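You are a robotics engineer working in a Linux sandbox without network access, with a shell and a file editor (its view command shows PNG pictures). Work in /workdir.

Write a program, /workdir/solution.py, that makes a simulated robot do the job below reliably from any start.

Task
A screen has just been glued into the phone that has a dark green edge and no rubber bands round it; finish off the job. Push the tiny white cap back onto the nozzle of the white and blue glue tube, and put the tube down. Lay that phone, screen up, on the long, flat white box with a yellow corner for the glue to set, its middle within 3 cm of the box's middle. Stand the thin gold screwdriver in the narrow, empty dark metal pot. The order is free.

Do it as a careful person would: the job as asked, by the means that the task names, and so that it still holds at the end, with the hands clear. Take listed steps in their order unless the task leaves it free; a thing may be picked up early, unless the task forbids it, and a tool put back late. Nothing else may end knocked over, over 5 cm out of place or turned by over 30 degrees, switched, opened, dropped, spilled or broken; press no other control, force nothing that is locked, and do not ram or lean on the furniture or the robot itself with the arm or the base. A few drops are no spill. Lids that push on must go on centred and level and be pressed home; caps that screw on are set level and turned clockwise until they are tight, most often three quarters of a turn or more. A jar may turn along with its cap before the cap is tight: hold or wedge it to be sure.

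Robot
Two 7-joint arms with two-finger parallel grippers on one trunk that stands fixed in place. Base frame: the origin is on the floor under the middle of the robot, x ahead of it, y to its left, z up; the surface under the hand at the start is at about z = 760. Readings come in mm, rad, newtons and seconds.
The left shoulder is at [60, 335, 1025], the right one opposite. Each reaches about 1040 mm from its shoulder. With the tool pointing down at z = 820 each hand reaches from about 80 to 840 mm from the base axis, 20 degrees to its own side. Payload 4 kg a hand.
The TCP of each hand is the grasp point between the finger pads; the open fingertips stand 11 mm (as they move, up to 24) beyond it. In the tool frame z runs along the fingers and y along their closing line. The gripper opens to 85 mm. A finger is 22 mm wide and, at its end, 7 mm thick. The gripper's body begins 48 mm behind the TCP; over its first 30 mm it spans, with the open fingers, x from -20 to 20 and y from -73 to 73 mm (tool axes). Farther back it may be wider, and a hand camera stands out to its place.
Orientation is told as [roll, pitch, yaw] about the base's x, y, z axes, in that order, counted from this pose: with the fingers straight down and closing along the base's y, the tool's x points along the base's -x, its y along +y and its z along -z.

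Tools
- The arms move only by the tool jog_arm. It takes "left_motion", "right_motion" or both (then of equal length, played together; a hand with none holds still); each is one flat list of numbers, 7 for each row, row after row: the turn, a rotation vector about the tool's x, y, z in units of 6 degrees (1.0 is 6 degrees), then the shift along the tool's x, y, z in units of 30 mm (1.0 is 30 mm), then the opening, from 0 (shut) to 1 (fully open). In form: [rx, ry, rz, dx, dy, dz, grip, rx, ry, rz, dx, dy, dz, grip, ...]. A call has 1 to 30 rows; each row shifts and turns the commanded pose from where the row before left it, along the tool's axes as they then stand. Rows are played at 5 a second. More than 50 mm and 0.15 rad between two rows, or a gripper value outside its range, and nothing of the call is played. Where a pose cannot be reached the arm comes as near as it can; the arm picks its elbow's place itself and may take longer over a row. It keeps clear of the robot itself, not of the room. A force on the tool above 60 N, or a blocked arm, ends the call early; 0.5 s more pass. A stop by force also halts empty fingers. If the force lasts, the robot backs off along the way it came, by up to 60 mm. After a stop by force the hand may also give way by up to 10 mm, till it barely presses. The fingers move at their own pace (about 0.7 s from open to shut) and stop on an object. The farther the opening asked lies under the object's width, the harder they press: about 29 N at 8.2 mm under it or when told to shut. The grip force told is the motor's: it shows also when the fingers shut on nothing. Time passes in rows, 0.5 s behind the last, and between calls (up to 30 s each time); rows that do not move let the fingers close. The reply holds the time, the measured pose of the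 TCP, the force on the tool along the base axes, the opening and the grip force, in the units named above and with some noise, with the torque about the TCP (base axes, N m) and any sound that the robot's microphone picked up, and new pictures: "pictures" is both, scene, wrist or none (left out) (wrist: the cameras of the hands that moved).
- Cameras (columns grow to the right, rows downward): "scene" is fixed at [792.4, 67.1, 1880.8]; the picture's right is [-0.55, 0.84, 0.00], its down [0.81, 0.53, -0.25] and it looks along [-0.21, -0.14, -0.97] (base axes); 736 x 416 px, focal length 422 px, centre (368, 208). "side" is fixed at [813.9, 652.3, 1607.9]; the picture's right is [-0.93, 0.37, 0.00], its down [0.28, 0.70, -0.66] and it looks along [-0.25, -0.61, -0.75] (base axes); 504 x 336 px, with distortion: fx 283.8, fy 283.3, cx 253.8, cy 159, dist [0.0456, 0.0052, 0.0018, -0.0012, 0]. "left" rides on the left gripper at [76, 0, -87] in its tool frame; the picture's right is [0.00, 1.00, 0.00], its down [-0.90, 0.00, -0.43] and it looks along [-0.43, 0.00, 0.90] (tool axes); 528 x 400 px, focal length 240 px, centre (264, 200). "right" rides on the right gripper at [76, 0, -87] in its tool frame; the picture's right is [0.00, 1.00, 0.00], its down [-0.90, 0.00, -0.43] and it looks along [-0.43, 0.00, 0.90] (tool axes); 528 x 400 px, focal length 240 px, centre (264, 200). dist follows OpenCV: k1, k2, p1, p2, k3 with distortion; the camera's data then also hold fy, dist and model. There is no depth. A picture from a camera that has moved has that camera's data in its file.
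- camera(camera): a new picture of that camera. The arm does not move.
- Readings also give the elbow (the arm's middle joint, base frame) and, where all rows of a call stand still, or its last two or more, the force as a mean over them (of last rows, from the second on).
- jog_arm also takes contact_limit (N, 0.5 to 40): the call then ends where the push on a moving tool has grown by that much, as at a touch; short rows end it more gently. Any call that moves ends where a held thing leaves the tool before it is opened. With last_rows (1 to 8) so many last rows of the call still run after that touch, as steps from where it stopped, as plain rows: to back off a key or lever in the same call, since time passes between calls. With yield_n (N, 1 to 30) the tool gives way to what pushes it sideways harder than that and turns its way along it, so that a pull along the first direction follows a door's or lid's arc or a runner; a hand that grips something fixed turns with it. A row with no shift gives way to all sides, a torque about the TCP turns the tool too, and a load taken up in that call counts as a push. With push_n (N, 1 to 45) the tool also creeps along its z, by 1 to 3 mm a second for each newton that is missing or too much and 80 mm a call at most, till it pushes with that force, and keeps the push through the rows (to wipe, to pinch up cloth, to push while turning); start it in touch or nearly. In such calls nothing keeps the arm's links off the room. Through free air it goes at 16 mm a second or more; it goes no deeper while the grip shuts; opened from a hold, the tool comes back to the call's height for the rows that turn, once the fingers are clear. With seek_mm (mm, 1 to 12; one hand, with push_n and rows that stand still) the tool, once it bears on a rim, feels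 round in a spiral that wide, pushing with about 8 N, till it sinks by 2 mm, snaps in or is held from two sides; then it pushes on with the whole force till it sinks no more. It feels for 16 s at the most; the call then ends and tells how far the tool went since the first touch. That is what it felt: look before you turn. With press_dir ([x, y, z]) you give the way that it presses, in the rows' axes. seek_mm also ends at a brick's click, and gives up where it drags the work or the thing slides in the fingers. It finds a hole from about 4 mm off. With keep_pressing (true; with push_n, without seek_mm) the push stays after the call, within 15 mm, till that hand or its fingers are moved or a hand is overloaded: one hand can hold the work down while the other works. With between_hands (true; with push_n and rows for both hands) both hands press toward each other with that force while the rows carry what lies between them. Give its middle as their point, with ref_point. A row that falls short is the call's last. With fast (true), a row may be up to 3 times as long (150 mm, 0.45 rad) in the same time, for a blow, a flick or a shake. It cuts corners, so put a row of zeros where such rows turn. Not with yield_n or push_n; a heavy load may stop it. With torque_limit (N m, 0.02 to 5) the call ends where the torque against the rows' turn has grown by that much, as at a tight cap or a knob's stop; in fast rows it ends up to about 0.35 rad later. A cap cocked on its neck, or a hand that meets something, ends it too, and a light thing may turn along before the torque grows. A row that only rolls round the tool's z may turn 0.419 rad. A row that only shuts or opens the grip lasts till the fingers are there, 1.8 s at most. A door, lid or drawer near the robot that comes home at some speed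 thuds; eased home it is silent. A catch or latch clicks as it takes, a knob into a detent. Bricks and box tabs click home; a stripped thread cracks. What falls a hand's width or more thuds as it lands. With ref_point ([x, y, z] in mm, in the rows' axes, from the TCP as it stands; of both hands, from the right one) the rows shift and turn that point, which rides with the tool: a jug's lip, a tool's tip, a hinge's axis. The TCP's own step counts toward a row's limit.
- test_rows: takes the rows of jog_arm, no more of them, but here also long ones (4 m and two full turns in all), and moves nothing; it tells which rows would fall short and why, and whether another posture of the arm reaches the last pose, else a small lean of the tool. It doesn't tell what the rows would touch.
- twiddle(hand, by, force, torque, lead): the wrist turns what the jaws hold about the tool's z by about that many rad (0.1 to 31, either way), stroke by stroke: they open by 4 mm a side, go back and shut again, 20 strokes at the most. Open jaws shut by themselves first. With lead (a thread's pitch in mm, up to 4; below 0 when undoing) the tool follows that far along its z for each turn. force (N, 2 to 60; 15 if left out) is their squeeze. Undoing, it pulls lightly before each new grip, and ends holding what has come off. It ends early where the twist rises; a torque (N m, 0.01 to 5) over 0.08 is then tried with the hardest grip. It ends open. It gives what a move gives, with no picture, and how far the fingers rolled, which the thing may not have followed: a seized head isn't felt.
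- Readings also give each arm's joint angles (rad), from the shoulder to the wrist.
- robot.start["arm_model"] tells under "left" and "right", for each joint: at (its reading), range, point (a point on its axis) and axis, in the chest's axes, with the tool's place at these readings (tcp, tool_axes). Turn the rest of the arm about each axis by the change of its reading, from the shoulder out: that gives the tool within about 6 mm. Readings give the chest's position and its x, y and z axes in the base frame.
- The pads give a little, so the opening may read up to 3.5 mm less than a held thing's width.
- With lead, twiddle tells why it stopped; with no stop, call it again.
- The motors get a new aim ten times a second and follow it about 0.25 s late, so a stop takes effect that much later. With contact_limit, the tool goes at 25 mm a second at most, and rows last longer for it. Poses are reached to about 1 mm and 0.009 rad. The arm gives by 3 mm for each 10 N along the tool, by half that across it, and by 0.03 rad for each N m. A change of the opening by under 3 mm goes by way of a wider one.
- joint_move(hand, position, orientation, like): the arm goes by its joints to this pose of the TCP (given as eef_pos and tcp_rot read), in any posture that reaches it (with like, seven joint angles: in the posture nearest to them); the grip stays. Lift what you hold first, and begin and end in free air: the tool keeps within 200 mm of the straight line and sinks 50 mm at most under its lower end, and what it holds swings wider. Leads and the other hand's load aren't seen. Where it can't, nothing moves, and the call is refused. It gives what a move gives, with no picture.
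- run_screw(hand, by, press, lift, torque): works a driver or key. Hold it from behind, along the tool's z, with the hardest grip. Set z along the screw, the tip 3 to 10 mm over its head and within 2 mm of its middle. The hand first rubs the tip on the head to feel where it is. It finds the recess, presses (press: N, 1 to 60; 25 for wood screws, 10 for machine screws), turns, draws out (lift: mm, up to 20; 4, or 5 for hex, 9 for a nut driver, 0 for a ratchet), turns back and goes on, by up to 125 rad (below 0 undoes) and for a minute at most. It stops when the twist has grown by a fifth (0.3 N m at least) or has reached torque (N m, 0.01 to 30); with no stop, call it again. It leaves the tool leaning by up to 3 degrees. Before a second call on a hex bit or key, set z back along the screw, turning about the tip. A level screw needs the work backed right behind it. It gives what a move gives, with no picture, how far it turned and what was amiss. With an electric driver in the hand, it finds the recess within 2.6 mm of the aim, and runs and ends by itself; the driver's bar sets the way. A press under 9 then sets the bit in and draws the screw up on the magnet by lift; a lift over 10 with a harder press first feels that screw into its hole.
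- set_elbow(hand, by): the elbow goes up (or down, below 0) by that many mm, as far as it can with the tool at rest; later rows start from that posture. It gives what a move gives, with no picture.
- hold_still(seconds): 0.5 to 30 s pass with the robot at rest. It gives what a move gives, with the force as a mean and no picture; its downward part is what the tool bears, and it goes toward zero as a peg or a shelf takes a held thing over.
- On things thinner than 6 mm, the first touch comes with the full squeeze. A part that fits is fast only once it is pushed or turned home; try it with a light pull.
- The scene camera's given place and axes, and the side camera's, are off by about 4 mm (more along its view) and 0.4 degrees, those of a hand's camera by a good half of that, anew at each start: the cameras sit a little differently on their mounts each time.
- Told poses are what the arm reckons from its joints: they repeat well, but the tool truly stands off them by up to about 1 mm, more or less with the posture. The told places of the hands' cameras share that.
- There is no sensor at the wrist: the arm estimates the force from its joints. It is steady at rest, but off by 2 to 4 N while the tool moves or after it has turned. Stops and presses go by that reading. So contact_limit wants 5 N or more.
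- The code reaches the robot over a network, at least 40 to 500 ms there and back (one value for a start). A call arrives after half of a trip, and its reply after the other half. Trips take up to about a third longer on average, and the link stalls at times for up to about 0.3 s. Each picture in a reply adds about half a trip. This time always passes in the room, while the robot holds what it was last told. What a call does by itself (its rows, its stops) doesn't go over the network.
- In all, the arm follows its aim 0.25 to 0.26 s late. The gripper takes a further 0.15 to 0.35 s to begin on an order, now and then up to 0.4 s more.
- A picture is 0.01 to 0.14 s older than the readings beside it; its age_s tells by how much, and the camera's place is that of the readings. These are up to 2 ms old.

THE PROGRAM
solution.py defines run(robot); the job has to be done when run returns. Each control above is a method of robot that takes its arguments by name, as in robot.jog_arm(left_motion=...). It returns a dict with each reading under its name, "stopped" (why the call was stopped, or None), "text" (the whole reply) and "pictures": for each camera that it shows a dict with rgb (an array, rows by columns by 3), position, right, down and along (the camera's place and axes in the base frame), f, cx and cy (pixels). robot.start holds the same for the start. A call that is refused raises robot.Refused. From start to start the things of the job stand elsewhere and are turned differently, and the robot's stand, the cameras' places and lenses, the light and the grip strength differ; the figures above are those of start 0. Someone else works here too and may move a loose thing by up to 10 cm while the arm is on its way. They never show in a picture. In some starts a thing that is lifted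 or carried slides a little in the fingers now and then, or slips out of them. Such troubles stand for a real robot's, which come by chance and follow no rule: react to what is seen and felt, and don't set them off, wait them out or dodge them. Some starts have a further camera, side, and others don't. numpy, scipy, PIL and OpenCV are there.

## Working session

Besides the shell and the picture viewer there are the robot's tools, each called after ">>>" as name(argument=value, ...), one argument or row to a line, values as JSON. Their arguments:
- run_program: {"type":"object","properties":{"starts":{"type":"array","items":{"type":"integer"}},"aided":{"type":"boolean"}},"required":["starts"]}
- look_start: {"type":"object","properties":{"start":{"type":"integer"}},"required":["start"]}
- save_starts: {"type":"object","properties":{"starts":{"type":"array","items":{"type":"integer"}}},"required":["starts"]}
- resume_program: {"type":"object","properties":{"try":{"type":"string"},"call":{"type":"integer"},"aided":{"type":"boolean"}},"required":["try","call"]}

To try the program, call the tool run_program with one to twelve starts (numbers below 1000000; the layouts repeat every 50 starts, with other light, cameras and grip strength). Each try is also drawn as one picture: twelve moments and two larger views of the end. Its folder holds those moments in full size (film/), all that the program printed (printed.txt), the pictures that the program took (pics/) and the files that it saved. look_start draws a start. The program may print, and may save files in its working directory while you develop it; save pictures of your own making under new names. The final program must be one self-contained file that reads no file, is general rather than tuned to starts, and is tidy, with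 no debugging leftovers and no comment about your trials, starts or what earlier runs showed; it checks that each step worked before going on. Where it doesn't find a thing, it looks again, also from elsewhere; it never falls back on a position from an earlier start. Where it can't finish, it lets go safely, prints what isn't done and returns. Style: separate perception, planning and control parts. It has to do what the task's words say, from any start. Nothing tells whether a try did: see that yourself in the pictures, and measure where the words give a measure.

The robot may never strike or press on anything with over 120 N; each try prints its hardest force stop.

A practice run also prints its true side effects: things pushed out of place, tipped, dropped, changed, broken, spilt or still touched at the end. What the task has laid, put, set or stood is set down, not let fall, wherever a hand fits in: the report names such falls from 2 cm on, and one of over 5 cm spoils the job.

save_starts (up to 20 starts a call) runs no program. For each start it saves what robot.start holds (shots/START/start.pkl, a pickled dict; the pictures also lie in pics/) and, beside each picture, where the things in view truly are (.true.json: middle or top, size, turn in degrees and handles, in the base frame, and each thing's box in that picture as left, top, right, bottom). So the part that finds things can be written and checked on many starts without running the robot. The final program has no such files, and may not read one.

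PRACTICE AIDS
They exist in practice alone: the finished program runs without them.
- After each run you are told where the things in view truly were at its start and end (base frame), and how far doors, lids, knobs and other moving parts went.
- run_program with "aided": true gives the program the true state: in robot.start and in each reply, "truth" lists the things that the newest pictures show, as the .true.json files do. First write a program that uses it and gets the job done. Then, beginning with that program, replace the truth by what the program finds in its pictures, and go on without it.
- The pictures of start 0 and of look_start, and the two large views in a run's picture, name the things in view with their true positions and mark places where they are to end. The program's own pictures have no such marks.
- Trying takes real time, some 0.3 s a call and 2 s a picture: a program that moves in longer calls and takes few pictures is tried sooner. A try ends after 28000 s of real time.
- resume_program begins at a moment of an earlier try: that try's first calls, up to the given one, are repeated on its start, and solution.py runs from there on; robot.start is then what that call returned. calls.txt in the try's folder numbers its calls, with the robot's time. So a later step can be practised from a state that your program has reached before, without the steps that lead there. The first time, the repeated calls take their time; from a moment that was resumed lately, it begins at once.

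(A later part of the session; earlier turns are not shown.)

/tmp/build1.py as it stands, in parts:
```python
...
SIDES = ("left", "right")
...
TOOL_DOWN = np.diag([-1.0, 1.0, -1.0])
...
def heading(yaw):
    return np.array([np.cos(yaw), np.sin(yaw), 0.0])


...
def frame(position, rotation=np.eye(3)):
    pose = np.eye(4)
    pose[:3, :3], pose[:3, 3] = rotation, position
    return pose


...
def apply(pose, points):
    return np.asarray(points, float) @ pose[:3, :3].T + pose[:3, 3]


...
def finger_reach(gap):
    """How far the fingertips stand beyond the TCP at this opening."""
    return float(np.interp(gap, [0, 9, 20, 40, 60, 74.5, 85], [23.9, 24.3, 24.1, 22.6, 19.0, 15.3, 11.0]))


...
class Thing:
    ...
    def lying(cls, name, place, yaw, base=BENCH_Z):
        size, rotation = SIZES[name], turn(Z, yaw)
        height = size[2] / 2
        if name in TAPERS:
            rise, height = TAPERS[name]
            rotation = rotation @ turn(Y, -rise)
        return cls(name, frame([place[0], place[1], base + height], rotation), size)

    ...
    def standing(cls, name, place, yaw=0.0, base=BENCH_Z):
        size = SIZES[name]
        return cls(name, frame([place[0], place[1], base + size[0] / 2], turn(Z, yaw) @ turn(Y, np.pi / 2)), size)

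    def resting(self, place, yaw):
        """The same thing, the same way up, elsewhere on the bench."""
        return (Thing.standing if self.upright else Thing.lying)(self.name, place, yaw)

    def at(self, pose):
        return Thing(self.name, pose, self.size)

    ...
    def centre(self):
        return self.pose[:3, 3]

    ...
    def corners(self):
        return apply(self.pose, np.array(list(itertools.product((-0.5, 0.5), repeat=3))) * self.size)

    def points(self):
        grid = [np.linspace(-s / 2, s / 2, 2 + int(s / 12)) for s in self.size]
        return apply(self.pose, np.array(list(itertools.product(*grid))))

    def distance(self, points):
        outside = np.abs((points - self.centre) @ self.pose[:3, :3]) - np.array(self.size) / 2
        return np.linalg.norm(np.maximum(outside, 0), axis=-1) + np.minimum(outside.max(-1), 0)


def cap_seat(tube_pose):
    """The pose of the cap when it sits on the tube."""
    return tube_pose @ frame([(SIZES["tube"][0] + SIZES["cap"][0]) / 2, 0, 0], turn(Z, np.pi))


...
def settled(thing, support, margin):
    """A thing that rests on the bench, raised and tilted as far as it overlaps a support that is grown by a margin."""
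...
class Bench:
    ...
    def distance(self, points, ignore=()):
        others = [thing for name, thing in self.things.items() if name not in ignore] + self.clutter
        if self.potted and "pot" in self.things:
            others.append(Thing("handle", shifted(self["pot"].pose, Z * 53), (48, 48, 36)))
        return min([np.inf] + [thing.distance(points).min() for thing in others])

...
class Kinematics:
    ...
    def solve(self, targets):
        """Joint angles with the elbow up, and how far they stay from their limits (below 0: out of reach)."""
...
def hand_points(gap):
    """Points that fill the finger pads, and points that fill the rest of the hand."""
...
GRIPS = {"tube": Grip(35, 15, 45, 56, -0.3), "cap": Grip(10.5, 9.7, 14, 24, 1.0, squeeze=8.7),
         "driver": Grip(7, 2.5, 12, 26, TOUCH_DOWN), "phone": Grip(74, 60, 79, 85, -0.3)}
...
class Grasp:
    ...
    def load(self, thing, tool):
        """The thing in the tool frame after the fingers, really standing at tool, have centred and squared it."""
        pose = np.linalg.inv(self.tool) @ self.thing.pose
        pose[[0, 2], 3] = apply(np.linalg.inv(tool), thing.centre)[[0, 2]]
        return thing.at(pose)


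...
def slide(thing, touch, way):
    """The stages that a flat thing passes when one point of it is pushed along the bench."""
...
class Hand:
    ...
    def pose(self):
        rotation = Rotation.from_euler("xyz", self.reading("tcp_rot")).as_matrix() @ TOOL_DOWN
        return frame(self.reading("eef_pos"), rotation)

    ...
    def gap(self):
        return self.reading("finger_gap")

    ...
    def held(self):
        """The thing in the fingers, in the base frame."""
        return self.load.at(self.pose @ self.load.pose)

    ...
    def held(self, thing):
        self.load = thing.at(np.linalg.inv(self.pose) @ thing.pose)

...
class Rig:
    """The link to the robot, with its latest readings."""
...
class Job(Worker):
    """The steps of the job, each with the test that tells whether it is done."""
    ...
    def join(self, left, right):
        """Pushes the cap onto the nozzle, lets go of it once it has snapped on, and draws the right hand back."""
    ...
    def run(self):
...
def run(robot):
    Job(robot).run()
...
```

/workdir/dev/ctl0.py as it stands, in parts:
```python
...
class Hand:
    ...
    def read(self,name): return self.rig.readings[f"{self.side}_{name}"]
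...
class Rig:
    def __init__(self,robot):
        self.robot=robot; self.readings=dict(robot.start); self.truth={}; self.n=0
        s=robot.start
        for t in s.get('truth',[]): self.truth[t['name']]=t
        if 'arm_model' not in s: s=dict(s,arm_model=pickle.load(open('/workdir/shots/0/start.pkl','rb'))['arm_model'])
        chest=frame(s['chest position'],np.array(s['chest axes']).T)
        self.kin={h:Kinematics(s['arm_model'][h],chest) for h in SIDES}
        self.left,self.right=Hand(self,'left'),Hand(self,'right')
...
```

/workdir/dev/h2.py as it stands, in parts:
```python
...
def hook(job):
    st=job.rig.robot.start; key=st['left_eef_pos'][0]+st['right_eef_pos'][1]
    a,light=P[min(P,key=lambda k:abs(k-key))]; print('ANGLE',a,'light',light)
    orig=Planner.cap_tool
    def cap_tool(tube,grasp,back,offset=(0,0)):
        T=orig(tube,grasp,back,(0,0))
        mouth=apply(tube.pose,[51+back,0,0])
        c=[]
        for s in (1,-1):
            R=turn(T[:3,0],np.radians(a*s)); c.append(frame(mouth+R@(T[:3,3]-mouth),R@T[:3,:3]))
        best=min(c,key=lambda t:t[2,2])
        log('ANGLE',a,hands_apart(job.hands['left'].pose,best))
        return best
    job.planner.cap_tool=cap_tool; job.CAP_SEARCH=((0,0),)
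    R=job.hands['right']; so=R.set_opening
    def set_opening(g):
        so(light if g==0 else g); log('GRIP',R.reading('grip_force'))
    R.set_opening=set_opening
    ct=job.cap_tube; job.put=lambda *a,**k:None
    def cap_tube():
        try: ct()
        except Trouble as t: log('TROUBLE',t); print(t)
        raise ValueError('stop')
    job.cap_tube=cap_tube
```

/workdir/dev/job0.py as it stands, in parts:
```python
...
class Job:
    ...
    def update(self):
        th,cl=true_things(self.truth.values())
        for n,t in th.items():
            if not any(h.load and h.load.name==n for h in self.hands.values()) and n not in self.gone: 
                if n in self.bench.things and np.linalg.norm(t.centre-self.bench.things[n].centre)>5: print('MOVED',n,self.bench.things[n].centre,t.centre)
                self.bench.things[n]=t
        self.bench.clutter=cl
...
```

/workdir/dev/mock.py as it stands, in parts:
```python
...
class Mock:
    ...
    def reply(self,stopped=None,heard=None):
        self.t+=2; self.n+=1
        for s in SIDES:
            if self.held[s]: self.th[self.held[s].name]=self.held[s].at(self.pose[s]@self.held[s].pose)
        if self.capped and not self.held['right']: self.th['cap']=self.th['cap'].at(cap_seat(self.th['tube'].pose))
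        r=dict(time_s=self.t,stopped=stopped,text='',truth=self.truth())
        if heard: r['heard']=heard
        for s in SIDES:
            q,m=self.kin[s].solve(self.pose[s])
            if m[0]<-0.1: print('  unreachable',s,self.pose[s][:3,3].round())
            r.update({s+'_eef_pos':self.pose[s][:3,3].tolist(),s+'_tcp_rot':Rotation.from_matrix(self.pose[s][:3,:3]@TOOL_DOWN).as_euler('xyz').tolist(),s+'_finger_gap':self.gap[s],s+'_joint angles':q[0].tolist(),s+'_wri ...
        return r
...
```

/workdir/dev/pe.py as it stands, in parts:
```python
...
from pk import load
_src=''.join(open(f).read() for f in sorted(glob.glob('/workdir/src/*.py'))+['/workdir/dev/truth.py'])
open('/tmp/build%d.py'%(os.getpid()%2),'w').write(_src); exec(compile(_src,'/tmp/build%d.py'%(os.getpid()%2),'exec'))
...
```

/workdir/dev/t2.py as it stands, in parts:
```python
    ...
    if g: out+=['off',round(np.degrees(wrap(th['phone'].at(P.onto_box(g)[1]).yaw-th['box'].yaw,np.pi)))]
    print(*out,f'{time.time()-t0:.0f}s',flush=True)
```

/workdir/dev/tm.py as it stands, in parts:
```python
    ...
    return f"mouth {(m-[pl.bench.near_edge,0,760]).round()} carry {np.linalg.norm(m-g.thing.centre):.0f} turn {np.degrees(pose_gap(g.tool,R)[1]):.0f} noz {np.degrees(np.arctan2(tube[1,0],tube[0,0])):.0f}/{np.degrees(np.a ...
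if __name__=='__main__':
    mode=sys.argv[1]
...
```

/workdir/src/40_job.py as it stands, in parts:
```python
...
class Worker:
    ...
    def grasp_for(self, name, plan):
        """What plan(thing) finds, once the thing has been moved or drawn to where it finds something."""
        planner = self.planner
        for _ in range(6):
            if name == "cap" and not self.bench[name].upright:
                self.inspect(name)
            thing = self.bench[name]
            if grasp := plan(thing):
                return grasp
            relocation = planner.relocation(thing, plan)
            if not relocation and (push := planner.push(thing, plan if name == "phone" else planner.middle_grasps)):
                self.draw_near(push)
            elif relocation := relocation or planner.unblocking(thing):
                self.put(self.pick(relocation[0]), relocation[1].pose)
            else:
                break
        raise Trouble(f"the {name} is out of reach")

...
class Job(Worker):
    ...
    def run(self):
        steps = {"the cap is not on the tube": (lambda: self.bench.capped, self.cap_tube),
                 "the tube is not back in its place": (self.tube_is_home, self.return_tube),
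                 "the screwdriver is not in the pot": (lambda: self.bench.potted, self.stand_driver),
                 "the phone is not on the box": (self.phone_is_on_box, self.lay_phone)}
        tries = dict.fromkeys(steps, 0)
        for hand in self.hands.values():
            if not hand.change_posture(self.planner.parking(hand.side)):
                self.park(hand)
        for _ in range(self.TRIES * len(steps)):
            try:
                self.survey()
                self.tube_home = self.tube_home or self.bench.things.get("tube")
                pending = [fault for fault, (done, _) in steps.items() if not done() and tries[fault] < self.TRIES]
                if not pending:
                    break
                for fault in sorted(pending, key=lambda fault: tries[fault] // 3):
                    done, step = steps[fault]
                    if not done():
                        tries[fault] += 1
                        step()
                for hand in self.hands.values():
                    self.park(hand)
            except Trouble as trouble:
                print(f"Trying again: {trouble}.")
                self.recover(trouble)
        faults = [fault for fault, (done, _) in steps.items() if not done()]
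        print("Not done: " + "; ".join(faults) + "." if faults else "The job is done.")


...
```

```bash
cd /workdir; cat > dev/fuzz.py <<'E'
"""fuzz.py from to [trouble]: random layouts, real Job logic, stub eyes, kinematic mock"""
import sys,glob,pickle,time,io,contextlib,traceback,os
import numpy as np
exec(compile(''.join(open(f).read() for f in sorted(glob.glob('/workdir/src/*.py'))),'src','exec'))
def NOTE(*a): pass
START=pickle.load(open('/workdir/shots/0/start.pkl','rb'))
def layout(rng):
    e=rng.choice([519,569,619]); dy=rng.choice([-50,0,50])
    th={'tube':Thing.lying('tube',(e+131,dy-111),np.pi),'cap':Thing.standing('cap',(e+111,dy-200))}
    cl=[Thing('clutter',frame([e+101,dy-330,766]),(40,46,12)),Thing('clutter',frame([e+131,dy-550,766]),(16,150,12))]
    R={'phone':((45,270),(-80,250)),'box':((70,265),(130,475)),'driver':((11,255),(-220,185)),'pot':((20,270),(-490,-70))}
    for n,(xs,ys) in R.items():
        while True:
            t=Thing.lying(n,(e+rng.uniform(*xs),dy+rng.uniform(*ys)),-np.pi/2 if n=='phone' else rng.uniform(-np.pi,np.pi))
            if t.corners()[:,0].min()>e-(30 if n=='box' else 13) and min(o.distance(t.points()).min() for o in [*th.values(),*cl])>(16 if n=='driver' else 19): break
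        th[n]=t
    return e,th,cl
class Mock:
    class Refused(Exception): pass
    def __init__(self,seed,trouble):
        self.rng=np.random.default_rng(seed); self.edge,self.th,self.cl=layout(self.rng); self.first=dict(self.th); self.start=START
        rig=Rig(self); self.kin=rig.kinematics; self.pose={s:h.pose for s,h in rig.hands.items()}; self.gap={s:85. for s in SIDES}
        self.held={s:None for s in SIDES}; self.capped=self.potted=False; self.n=0; self.notes=[]; self.trouble=trouble; self.q={}
        self.mover='m' in trouble; self.slips=[n for n in ('tube','cap','phone') if n[0] in trouble]
    def note(self,s):
        if s not in self.notes: self.notes.append(s)
    def sync(self):
        for s in SIDES:
            if self.held[s]: self.th[self.held[s].name]=self.held[s].at(self.pose[s]@self.held[s].pose)
        if self.capped and not self.held['right']: self.th['cap']=self.th['cap'].at(cap_seat(self.th['tube'].pose))
    def reply(self,stopped=None,heard='',moved=SIDES):
        self.n+=1; self.sync(); r=dict(stopped=stopped,heard=heard)
        for s in SIDES:
            if s in moved or s not in self.q:
                q,m=self.kin[s].solve(self.pose[s]); self.q[s]=q[0]
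                if m[0]<-0.1: self.note(f'unreachable {s} {self.pose[s][:3,3].round()}')
            r.update({s+'_eef_pos':self.pose[s][:3,3].tolist(),s+'_tcp_rot':Rotation.from_matrix(self.pose[s][:3,:3]@TOOL_DOWN).as_euler('xyz').tolist(),s+'_finger_gap':self.gap[s],s+'_joint angles':self.q[s],s+'_elbow':[0,0,1400]})
        return r
    def camera(self,camera): return dict(pictures={camera:None})
    def hold_still(self,seconds): return self.reply(moved=())
    def joint_move(self,hand,position,orientation,like):
        self.pose[hand]=frame(position,Rotation.from_euler('xyz',orientation).as_matrix()@TOOL_DOWN); return self.reply(moved=[hand])
    def drop(self,w,sp,turnby):
        for _ in range(200):
            t=Thing.lying(w.name,w.centre+self.rng.normal(0,sp,3),w.yaw+self.rng.normal(0,turnby))
            if all(o.distance(t.points()).min()>1 for n,o in self.th.items() if n not in(w.name,'box')+('cap',)*self.capped and o.centre[2]<800): break
            sp+=1
        self.th[w.name]=settled(t,self.th['box'],0) if w.name=='phone' else t; self.note(f'slip {w.name} d{t.centre[0]-self.edge:.0f} y{t.centre[1]:.0f} yaw{np.degrees(t.yaw):.0f}')
    def jog_arm(self,pictures,left_motion=None,right_motion=None,contact_limit=None):
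        s='left' if left_motion else 'right'; rows=np.array(left_motion or right_motion).reshape(-1,7); assert len(rows)<=30
        for r in rows:
            assert np.linalg.norm(r[3:6])*30<=50 and np.linalg.norm(r[:3])*np.radians(6)<=0.15,r
            old=self.pose[s]; self.pose[s]=old@frame(r[3:6]*30,Rotation.from_rotvec(r[:3]*np.radians(6)).as_matrix()); h=self.held[s]; way=(self.pose[s]-old)[:3,3]
            tip=apply(self.pose[s],[-11,0,24])
            if self.mover and not h and self.potted and self.th['phone'].distance(tip[None])[0]<110 and way[2]<-0.5:
                self.mover=False; p=self.th['phone']
                for _ in range(100):
                    t=Thing.lying('phone',p.centre+heading(self.rng.uniform(0,7))*self.rng.uniform(50,100),p.yaw)
                    if t.corners()[:,0].min()>self.edge and all(o.distance(t.points()).min()>5 for n,o in self.th.items() if n!='phone'):
                        self.th['phone']=t; self.note(f'moved d{t.centre[0]-self.edge:.0f} x{t.centre[0]:.0f} y{t.centre[1]:.0f}'); break
            if h:
                w=h.at(self.pose[s]@h.pose)
                if h.name in self.slips and w.centre[2]>795 and self.rng.random()<np.linalg.norm(way)/120 and not (h.name=='cap' and self.capped):
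                    self.slips.remove(h.name); self.held[s]=None; self.gap[s]=GRIPS[h.name].squeeze; self.drop(w,*{'cap':(35,3),'tube':(20,.5),'phone':(8,.15)}[h.name]); return self.reply('left')
                if h.name=='cap' and self.held['left'] and not self.capped and np.linalg.norm(w.centre-cap_seat(self.th['tube'].pose)[:3,3])<2.5:
                    self.capped=True; return self.reply('force','snap')
            pts=apply(self.pose[s],np.vstack([*hand_points(round(self.gap[s]))]+([h.points()] if h else [])))
            for n,t in [*self.th.items(),*enumerate(self.cl)]:
                if (h and n==h.name) or (n=='cap' and self.capped) or np.linalg.norm(t.centre-self.pose[s][:3,3])>300: continue
                if not h and self.gap[s]==0 and n in GRIPS and tip[2]<768 and abs(way[2])<0.2 and t.distance(tip[None])[0]<2 and way@(t.centre-tip)>0: self.th[n]=slide(t,tip,way)[-1]
                elif t.distance(pts).min()<-2.5:
                    if contact_limit and way[2]<-0.3 and not h: self.note(f'touch {n}'); self.pose[s]=old; return self.reply('force')
                    if not((h and (h.name,n) in(('driver','pot'),('cap','tube'))) or (self.gap[s]==0 and n in GRIPS) or (n in GRIPS and abs(self.gap[s]-GRIPS[n].opening)<1 and t.distance(self.pose[s][None,:3,3])[0]<30)): self.note(f'hit {n} holding {h and h.name}')
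            g=r[6]*85
            if h and g>GRIPS[h.name].width:
                self.sync(); self.held[s]=None; t=self.th[h.name]
                if h.name=='driver' and t.upright: self.potted=np.linalg.norm((t.centre-self.th['pot'].centre)[:2])<10
                elif h.name!='cap' or not self.capped:
                    f=t.resting(t.centre,t.yaw); self.th[h.name]=settled(f,self.th['box'],0) if h.name=='phone' else f
            if not h and g<10 and self.gap[s]>10:
                for n,t in self.th.items():
                    if n in GRIPS and t.distance(apply(self.pose[s],[[x,0,finger_reach(GRIPS[n].width)-3] for x in(-9,0,9)])).min()<3: self.held[s]=t.at(np.linalg.inv(self.pose[s])@t.pose)
            self.gap[s]=GRIPS[self.held[s].name].width if self.held[s] else g
        return self.reply(moved=[s])
class Blind:
    def without(self,*a): return self
def trial(seed,trouble):
    global find_held,sight_nozzle,driver_is_in
    m=Mock(seed,trouble); job=Job(m); b=job.bench; b.near_edge=m.edge; acts=[]
    def survey(shots):
        m.sync(); b.things={n:t for n,t in m.th.items() if not {'cap':m.capped,'driver':m.potted}.get(n) and (n=='phone' or 6<t.centre[0]-m.edge<272-(n in GRIPS)*6)}; b.clutter=list(m.cl); b.capped=m.capped
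    job.eyes.survey=survey; job.eyes.view=lambda *a: Blind(); job.eyes.is_still_there=lambda *a: True
    job.eyes.find_again=lambda t,v: m.th[t.name] if np.linalg.norm(m.th[t.name].centre-t.centre)<12 else None
    find_held=lambda t,*a: t; sight_nozzle=lambda t,v: t; driver_is_in=lambda *a: m.potted
    for nm in('pick','draw_near'):
        def w(nm=nm,f=getattr(job,nm)):
            def g(a): acts.append(a.thing.name[0] if nm=='pick' else 'push-'+a.outcome.name[0]); return f(a)
            return g
        setattr(job,nm,w())
    out=io.StringIO(); t0=time.time()
    with contextlib.redirect_stdout(out):
        try: job.run()
        except Exception: print('CRASH',traceback.format_exc())
    L=out.getvalue().strip().split('\n'); ok=L[-1]=='The job is done.' and not b.missing
    msgs=[f'{l[14:]}x{L.count(l)}' for l in dict.fromkeys(L[:-1])]
    print(seed,'ok' if ok else 'FAIL '+L[-1]+str(b.missing),f'{time.time()-t0:.0f}s',' '.join(acts),msgs or '',m.notes or '','' if ok else (m.edge,{n:(*t.centre[:2].round().astype(int).tolist(),round(np.degrees(t.yaw))) for n,t in m.th.items()}),flush=True)
    return m,job
if __name__=='__main__':
    for seed in eval(sys.argv[1]): trial(seed,sys.argv[2] if len(sys.argv)>2 else '')
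E
export OMP_NUM_THREADS=1 OPENBLAS_NUM_THREADS=1; (timeout 560 python3 dev/fuzz.py "range(0,400,2)" > /tmp/f0.txt 2>&1 &) ; timeout 560 python3 dev/fuzz.py "range(1,400,2)" > /tmp/f1.txt 2>&1; cat /tmp/f0.txt /tmp/f1.txt | wc -l;  cat /tmp/f0.txt /tmp/f1.txt | grep "FAIL\|\[" | cut -c1-420 | head -50
```

```text
115
2 ok 102s t c t c t c d d p t c ['the right hand has no clear way.x3']  
24 FAIL Not done: the screwdriver is not in the pot.[] 43s t c push-d push-d push-d push-d push-d push-d push-d push-d push-d push-d push-d push-d push-d push-d push-d push-d push-d push-d p push-d push-d push-d push-d push-d push-d push-d push-d push-d push-d push-d push-d push-d push-d push-d push-d push-d push-d push-d push-d push-d push-d push-d push-d push-d push-d push-d push-d push-d push-d ['the right hand ha
36 ok 7s t c d d p ['the right hand has no clear way.x1']  
88 ok 5s t c d p ['the right hand has no clear way.x1'] ['unreachable right [ 572. -308.  959.]'] 
25 ok 6s t c d p ['the right hand has no clear way.x1']  
75 ok 6s t c d d p ['the right hand has no clear way.x1']  
93 ok 13s t c push-d push-d push-d push-d push-d push-d push-d push-d d push-p p ['the driver is out of reach.x1'] ['unreachable right [629. -29. 854.]'] 
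103 ok 7s t c d push-p p ['the right hand has no clear way.x1']  
111 ok 8s t c d d p ['the right hand has no clear way.x1']  
127 ok 7s t c d d p ['the right hand has no clear way.x1']  
```

```bash
cd /workdir; grep "^24 " /tmp/f0.txt | sed 's/\(push-d \)\+/push-d* /g'; cat /tmp/f0.txt /tmp/f1.txt | awk '{$1="";$3="";print}' | sed 's/\[.*//' | sort | uniq -c | sort -rn | cut -c1-120 | head -20; tail -qn1 /tmp/f0.txt /tmp/f1.txt; cat > /tmp/t15.py <<'E'
import sys; sys.argv=['']
__name__='x'; exec(open('dev/fuzz.py').read())
for s in (2,24,93,88):
    e,th,cl=layout(np.random.default_rng(s)); print(s,e,{n:(*t.centre[:2].round().astype(int).tolist(),round(np.degrees(t.yaw))) for n,t in th.items()})
E
python3 /tmp/t15.py
```

```text
24 FAIL Not done: the screwdriver is not in the pot.[] 43s t c push-d* p push-d* ['the right hand has no clear way.x1', 'the driver is out of reach.x8']  (np.int64(569), {'tube': (700, -161, 180), 'cap': (640, -161, 0), 'phone': (738, 275, 25), 'box': (738, 275, 25), 'driver': (793, -235, 87), 'pot': (825, -527, 109)})
     32  ok  t c d p
     31  ok  t c d d p
     20  ok  t c d push-p p
     19  ok  t c d d push-p p
      4  ok  t c d d p 
      2  ok  t c d p 
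      1  ok  t t c d p
      1  ok  t c t c t c d d p t c 
      1  ok  t c push-d push-d push-d push-d push-d push-d push-d push-d d push-p p 
      1  ok  t c push-d d d p
      1  ok  t c d push-p p 
      1  ok  t c d d push-p push-p p
      1  FAIL  done: the screwdriver is not in the pot.
98 ok 5s t c d p   
129 ok 7s t c d d p   
2 619 {'tube': (750, -161, 180), 'cap': (730, -250, 0), 'phone': (731, 139, -90), 'box': (773, 311, -28), 'driver': (799, -227, -142), 'pot': (851, -269, -34)}
24 569 {'tube': (700, -161, 180), 'cap': (680, -250, 0), 'phone': (705, 60, -90), 'box': (738, 275, 25), 'driver': (793, -235, 87), 'pot': (825, -527, 109)}
93 619 {'tube': (750, -61, 180), 'cap': (730, -150, 0), 'phone': (786, 122, -90), 'box': (774, 409, -160), 'driver': (867, 8, 95), 'pot': (647, -29, 180)}
88 569 {'tube': (700, -161, 180), 'cap': (680, -250, 0), 'phone': (772, 97, -90), 'box': (773, 309, -136), 'driver': (622, -143, -106), 'pot': (604, -386, 64)}
```

```bash
cd /workdir && ls && wc -l src/*.py solution.py
```

```text
dev
pics
runs
shots
solution.py
src
start0
    95 src/00_base.py
    95 src/05_things.py
   165 src/10_view.py
    70 src/11_shapes.py
   319 src/12_eyes.py
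    34 src/18_bench.py
    88 src/20_kin.py
   436 src/22_plan.py
   141 src/30_control.py
   319 src/40_job.py
  1753 solution.py
  3515 total
```

```bash
cd /workdir && cat src/40_job.py
```

```text
# ======================================================================================================
# The job
# ======================================================================================================

class Worker:
    """Looks, travels, picks and puts, and keeps the knowledge of the bench up to date while it does."""

    # Where a hand's camera is taken to look over the bench: y on its own side, and the tool's lean in degrees.
    VIEWPOINTS = ((130, 25.5), (265, 42), (400, 25.5))
    # Each new survey is made from somewhere else.
    SURVEY_SHIFTS = ((0, 0, 0), (-10, 50, -10), (5, -55, 10), (-15, 25, -30))

    def __init__(self, robot):
        self.rig = Rig(robot)
        self.hands = self.rig.hands
        self.bench = Bench()
        self.planner = Planner(self.rig.kinematics, self.bench)
        self.eyes = Eyes(self.bench)
        self.survey_shifts = itertools.cycle(self.SURVEY_SHIFTS)
        self.origins = {}

    def survey(self):
        """Looks over the whole bench, and again from elsewhere while something is missing."""
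        if any(hand.load for hand in self.hands.values()):
            raise Trouble("a hand is not free")
        if not self.bench.near_edge:
            self.eyes.find_near_edge([View(self.rig.picture("scene"))])
        shots = {side: [] for side in SIDES}
        for shift in itertools.islice(self.survey_shifts, 3):
            for side, hand in self.hands.items():
                for y, lean in self.VIEWPOINTS:
                    rotation = leaning(0, np.radians(lean))
                    camera = np.add(shift, [self.bench.near_edge + 40, y, BENCH_Z + 345]) * [1, OUTWARD[side], 1]
                    self.travel(hand, frame(camera - rotation @ CAMERA_MOUNT, rotation))
                    shots[side].append((self.rig.picture(side), hand.pose))
                self.park(hand)
            self.eyes.survey(shots)
            if not self.bench.missing:
                return

    def look(self, hand):
        return self.eyes.view(hand.side, self.rig.picture(hand.side), hand.pose, hand.gap)

    def locate(self, name, hand):
        """The thing as the hand's camera now sees it."""
        thing = self.eyes.find_again(self.bench[name], self.look(hand))
        if thing is None:
            raise Trouble(f"the {name} is not where it was")
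        self.bench.things[name] = thing
        return thing

    def inspect(self, name):
        """Takes a close look at a thing that is too small for a survey to tell which way round it lies."""
        if viewpoint := self.planner.viewpoint(self.bench[name]):
            hand = self.hand_for(viewpoint[0], FULL_GAP)
            self.travel(hand, viewpoint[1])
            self.locate(name, hand)

    def regard_load(self, hand, destination=None, other_views=()):
        """Finds out how the held thing now sits in the fingers, and that its destination has not been moved.

        Returns the view of what lies beyond it.
        """
        view = self.look(hand)
        hand.held = find_held(hand.held, hand.pose, [view, *other_views])
        rest = view.without([hand.held])
        if destination and not self.eyes.is_still_there(self.bench[destination], rest):
            raise Trouble(f"the {destination} is not where it was")
        return rest

    def travel(self, hand, target, ignore=()):
        load = hand.load.points() if hand.load else None
        gap = hand.gap if hand.load else max(hand.gap, hand.opening)
        other = next(other for other in self.hands.values() if other is not hand)
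        busy = [] if other.is_at(self.planner.parking(other.side), 30) else hand_boxes(other.pose, other.gap)
        planner = self.planner.among(busy + ([other.held] if other.load else []))
        for _ in range(2):
            path = planner.route(hand.side, hand.aim, hand.joints, target, gap, load, ignore)
            if path is None:
                raise Trouble(f"the {hand.side} hand has no clear way")
            if hand.follow(path):
                return
            if self.rig.readings["stopped"]:
                break
            hand.follow([self.planner.overhead(hand.side, hand.aim)])
            hand.change_posture(self.planner.overhead(hand.side, target))
        raise Trouble(f"the {hand.side} arm was held up")

    def park(self, hand):
        target = self.planner.parking(hand.side)
        if not hand.is_at(target, 10):
            self.travel(hand, target)
        if hand.opening < FULL_GAP:
            hand.set_opening(FULL_GAP)
        if abs(hand.joints[2]) > 0.6:
            hand.change_posture(target)

    def hand_for(self, side, opening):
        """The hand of this side, with the other one out of its way unless that is holding something."""
        for other in self.hands.values():
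            if other.side != side and not other.load:
                self.park(other)
        self.hands[side].opening = opening
        return self.hands[side]

    def pick(self, grasp):
        name, grip = grasp.thing.name, GRIPS[grasp.thing.name]
        hand = self.hand_for(grasp.side, grip.opening)
        self.travel(hand, shifted(grasp.tool, Z * HOVER))
        for height in (25, None):
            thing = self.locate(name, hand)
            if thing.axis @ grasp.thing.axis < 0.85:
                raise Trouble(f"the {name} does not lie as it seemed to")
            tool = grasp.tool_for(thing.pose)
            if height:
                hand.move(shifted(tool, Z * height))
        hand.feel(tool)
        if not hand.is_at(tool, 5):
            raise Trouble(f"the fingers did not get down beside the {name}")
        hand.set_opening(grip.squeeze)
        if not grip.least < hand.gap < grip.most:
            hand.set_opening(grip.opening)
            raise Trouble(f"the fingers did not close on the {name}")
        hand.load = grasp.load(thing, hand.pose)
        self.origins[name] = self.bench.things.pop(name)
        hand.move(shifted(hand.aim, Z * 35), step=12)
        return hand

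    def put(self, hand, pose, ignore=()):
        self.travel(hand, shifted(hand.grasp.tool_for(pose), Z * 28), ignore)
        self.lower(hand, pose)

    def lower(self, hand, pose, within=18):
        """Feels down until the held thing rests in this pose, lets go of it and rises."""
        thing, tool = hand.held.at(pose), hand.grasp.tool_for(pose)
        hand.feel(shifted(tool, -Z * 1.5), limit=7)
        if not hand.is_at(tool, within):
            self.bench.clutter.append(replace(thing, name="obstacle"))
            raise Trouble(f"something is in the way of the {thing.name}")
        hand.release()
        self.bench.things[thing.name] = thing
        hand.move(shifted(hand.aim, Z * HOVER))

    def grasp_for(self, name, plan):
        """What plan(thing) finds, once the thing has been moved or drawn to where it finds something."""
        planner = self.planner
        for _ in range(6):
            if name == "cap" and not self.bench[name].upright:
                self.inspect(name)
            thing = self.bench[name]
            if grasp := plan(thing):
                return grasp
            relocation = planner.relocation(thing, plan)
            if not relocation and (push := planner.push(thing, plan if name == "phone" else planner.middle_grasps)):
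                self.draw_near(push)
            elif relocation := relocation or planner.unblocking(thing):
                self.put(self.pick(relocation[0]), relocation[1].pose)
            else:
                break
        raise Trouble(f"the {name} is out of reach")

    def draw_near(self, push):
        name, hand = push.outcome.name, self.hand_for(push.side, 0)
        self.travel(hand, shifted(push.start, Z * 25))
        hand.feel(push.start)
        if not hand.is_at(push.start, 4):
            raise Trouble(f"the fingers did not get down behind the {name}")
        hand.feel(shifted(push.start, push.way), limit=20)
        hand.move(shifted(hand.aim, -unit(push.way) * 4))
        hand.move(shifted(hand.aim, Z * HOVER))
        self.park(hand)
        self.survey()

    def recover(self, trouble):
        """Sets down whatever is held, away from where something has fallen, and parks both hands.

        A free hand makes room first, unless it is stuck. As a last resort, things are set down right where they are.
        """
        for attempt in range(6):
            if isinstance(trouble, Slip):
                self.bench.clutter.append(Thing("fallen", frame([*trouble.thing.centre[:2], BENCH_Z]), (180, 180, 24)))
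            try:
                for hand in self.hands.values() if attempt else ():
                    hand.follow([self.planner.within_reach(hand.side, shifted(hand.aim, Z * 20))])
                for hand in sorted(reversed(self.hands.values()), key=lambda hand: bool(hand.load) == (attempt < 2)):
                    if hand.load and attempt < 4:
                        self.put(hand, self.planner.anywhere(hand.grasp, self.origins[hand.load.name]))
                    elif hand.load:
                        height = hand.held.corners()[:, 2].min() - BENCH_Z
                        self.lower(hand, shifted(hand.held.pose, -Z * height), within=np.inf)
                    self.park(hand)
                return
            except Trouble as next_trouble:
                trouble = next_trouble


class Job(Worker):
    """The steps of the job, each with the test that tells whether it is done."""

    TRIES = 8
    # How the cap is tried until it goes on: how far aside, the way that the camera shows least well, and how hard.
    CAP_PUSHES = ((0, 14), (0, 17), (3, 16), (-3, 16))

    def __init__(self, robot):
        super().__init__(robot)
        self.tube_home = None

    def cap_tube(self):
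        planner, left, right = self.planner, self.hands["left"], self.hands["right"]
        tube_grasp = self.grasp_for("tube", planner.tube_grasp)
        cap_grasp, tube_pose, cap_pose = self.grasp_for("cap", lambda cap: planner.capping(cap, tube_grasp))
        self.pick(tube_grasp)
        self.travel(left, left.grasp.tool_for(tube_pose))
        self.pick(cap_grasp)
        self.travel(right, right.grasp.tool_for(cap_pose @ frame([-STANDOFF, 0, 0])))
        self.join(left, right)
        self.bench.capped = True
        self.park(right)
        self.put(left, planner.anywhere(left.grasp, self.tube_home))

    def join(self, left, right):
        """Pushes the cap onto the nozzle, lets go of it once it has snapped on, and draws the right hand back."""
        rest, standoff = left.aim, right.aim
        try:
            for offset, force in self.CAP_PUSHES:
                view = self.regard_load(right)
                self.regard_load(left, other_views=[view])
                tube = sight_nozzle(left.held, view)
                start = self.planner.cap_tool(tube, right.grasp, 18, offset)
                right.move(start, step=12)
                right.set_opening(0)
                self.rig.sounds.clear()
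                right.feel(shifted(start, -tube.axis * 54), limit=force, step=2.2)
                if "snap" not in self.rig.sounds:
                    right.follow([shifted(right.aim, tube.axis * 2)])
                if "snap" in self.rig.sounds and "pop" not in self.rig.sounds:
                    right.release()
                    return
                right.move(shifted(start, tube.axis * 26), step=12)
                left.move(rest)
            raise Trouble("the cap would not snap onto the nozzle")
        finally:
            right.follow([standoff], step=12)

    def stand_driver(self):
        hand = self.pick(self.grasp_for("driver", self.planner.driver_grasp))
        cost, pose = self.planner.into_pot(hand.grasp)
        if cost == np.inf:
            raise Trouble("the pot is out of reach")
        self.travel(hand, shifted(hand.grasp.tool_for(pose), Z * 95))
        for destination in (None, "pot"):
            self.regard_load(hand, destination)
            tool = hand.grasp.tool_for(pose)
            hand.move(shifted(tool, Z * 80))
        hand.feel(shifted(tool, -Z * 4), limit=6)
        if not hand.is_at(tool, 15):
            raise Trouble("the screwdriver did not go down into the pot")
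        self.regard_load(hand, "pot")
        hand.release()
        hand.move(shifted(hand.aim, Z * 25 - hand.aim[:3, 2] * 35), step=12)
        self.bench.potted = driver_is_in(self.bench["pot"], [self.look(hand)])
        hand.move(shifted(hand.aim, Z * 40))

    def lay_phone(self):
        hand = self.pick(self.grasp_for("phone", self.planner.phone_grasp))
        cost, pose = self.planner.onto_box(hand.grasp)
        if cost == np.inf:
            raise Trouble("the box is out of reach")
        self.travel(hand, shifted(hand.grasp.tool_for(pose), Z * 28), ["box"])
        self.regard_load(hand, "box")
        self.lower(hand, pose)

    def return_tube(self):
        def place(grasp):
            return self.planner.near_home(grasp, self.tube_home)

        hand = self.pick(self.grasp_for("tube", lambda tube: self.planner.transfer(self.planner.middle_grasps(tube), place)))
        self.put(hand, self.planner.anywhere(hand.grasp, self.tube_home))

    def phone_is_on_box(self):
        phone, box = (self.bench.things.get(name) for name in ("phone", "box"))
        return bool(phone and box) and np.linalg.norm(phone.centre - box.centre - Z * 13) < 22

    def tube_is_home(self):
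        tube, home = self.bench.things.get("tube"), self.tube_home
        return not (tube and home) or (np.linalg.norm(tube.centre - home.centre) < 38 and tube.axis @ home.axis > 0.93)

    def run(self):
        steps = {"the cap is not on the tube": (lambda: self.bench.capped, self.cap_tube),
                 "the tube is not back in its place": (self.tube_is_home, self.return_tube),
                 "the screwdriver is not in the pot": (lambda: self.bench.potted, self.stand_driver),
                 "the phone is not on the box": (self.phone_is_on_box, self.lay_phone)}
        tries = dict.fromkeys(steps, 0)
        for hand in self.hands.values():
            if not hand.change_posture(self.planner.parking(hand.side)):
                self.park(hand)
        for _ in range(self.TRIES * len(steps)):
            try:
                self.survey()
                self.tube_home = self.tube_home or self.bench.things.get("tube")
                pending = [fault for fault, (done, _) in steps.items() if not done() and tries[fault] < self.TRIES]
                if not pending:
                    break
                for fault in sorted(pending, key=lambda fault: tries[fault] // 3):
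                    done, step = steps[fault]
                    if not done():
                        tries[fault] += 1
                        step()
                for hand in self.hands.values():
                    self.park(hand)
            except Trouble as trouble:
                print(f"Trying again: {trouble}.")
                self.recover(trouble)
        faults = [fault for fault, (done, _) in steps.items() if not done()]
        print("Not done: " + "; ".join(faults) + "." if faults else "The job is done.")


def run(robot):
    Job(robot).run()
```

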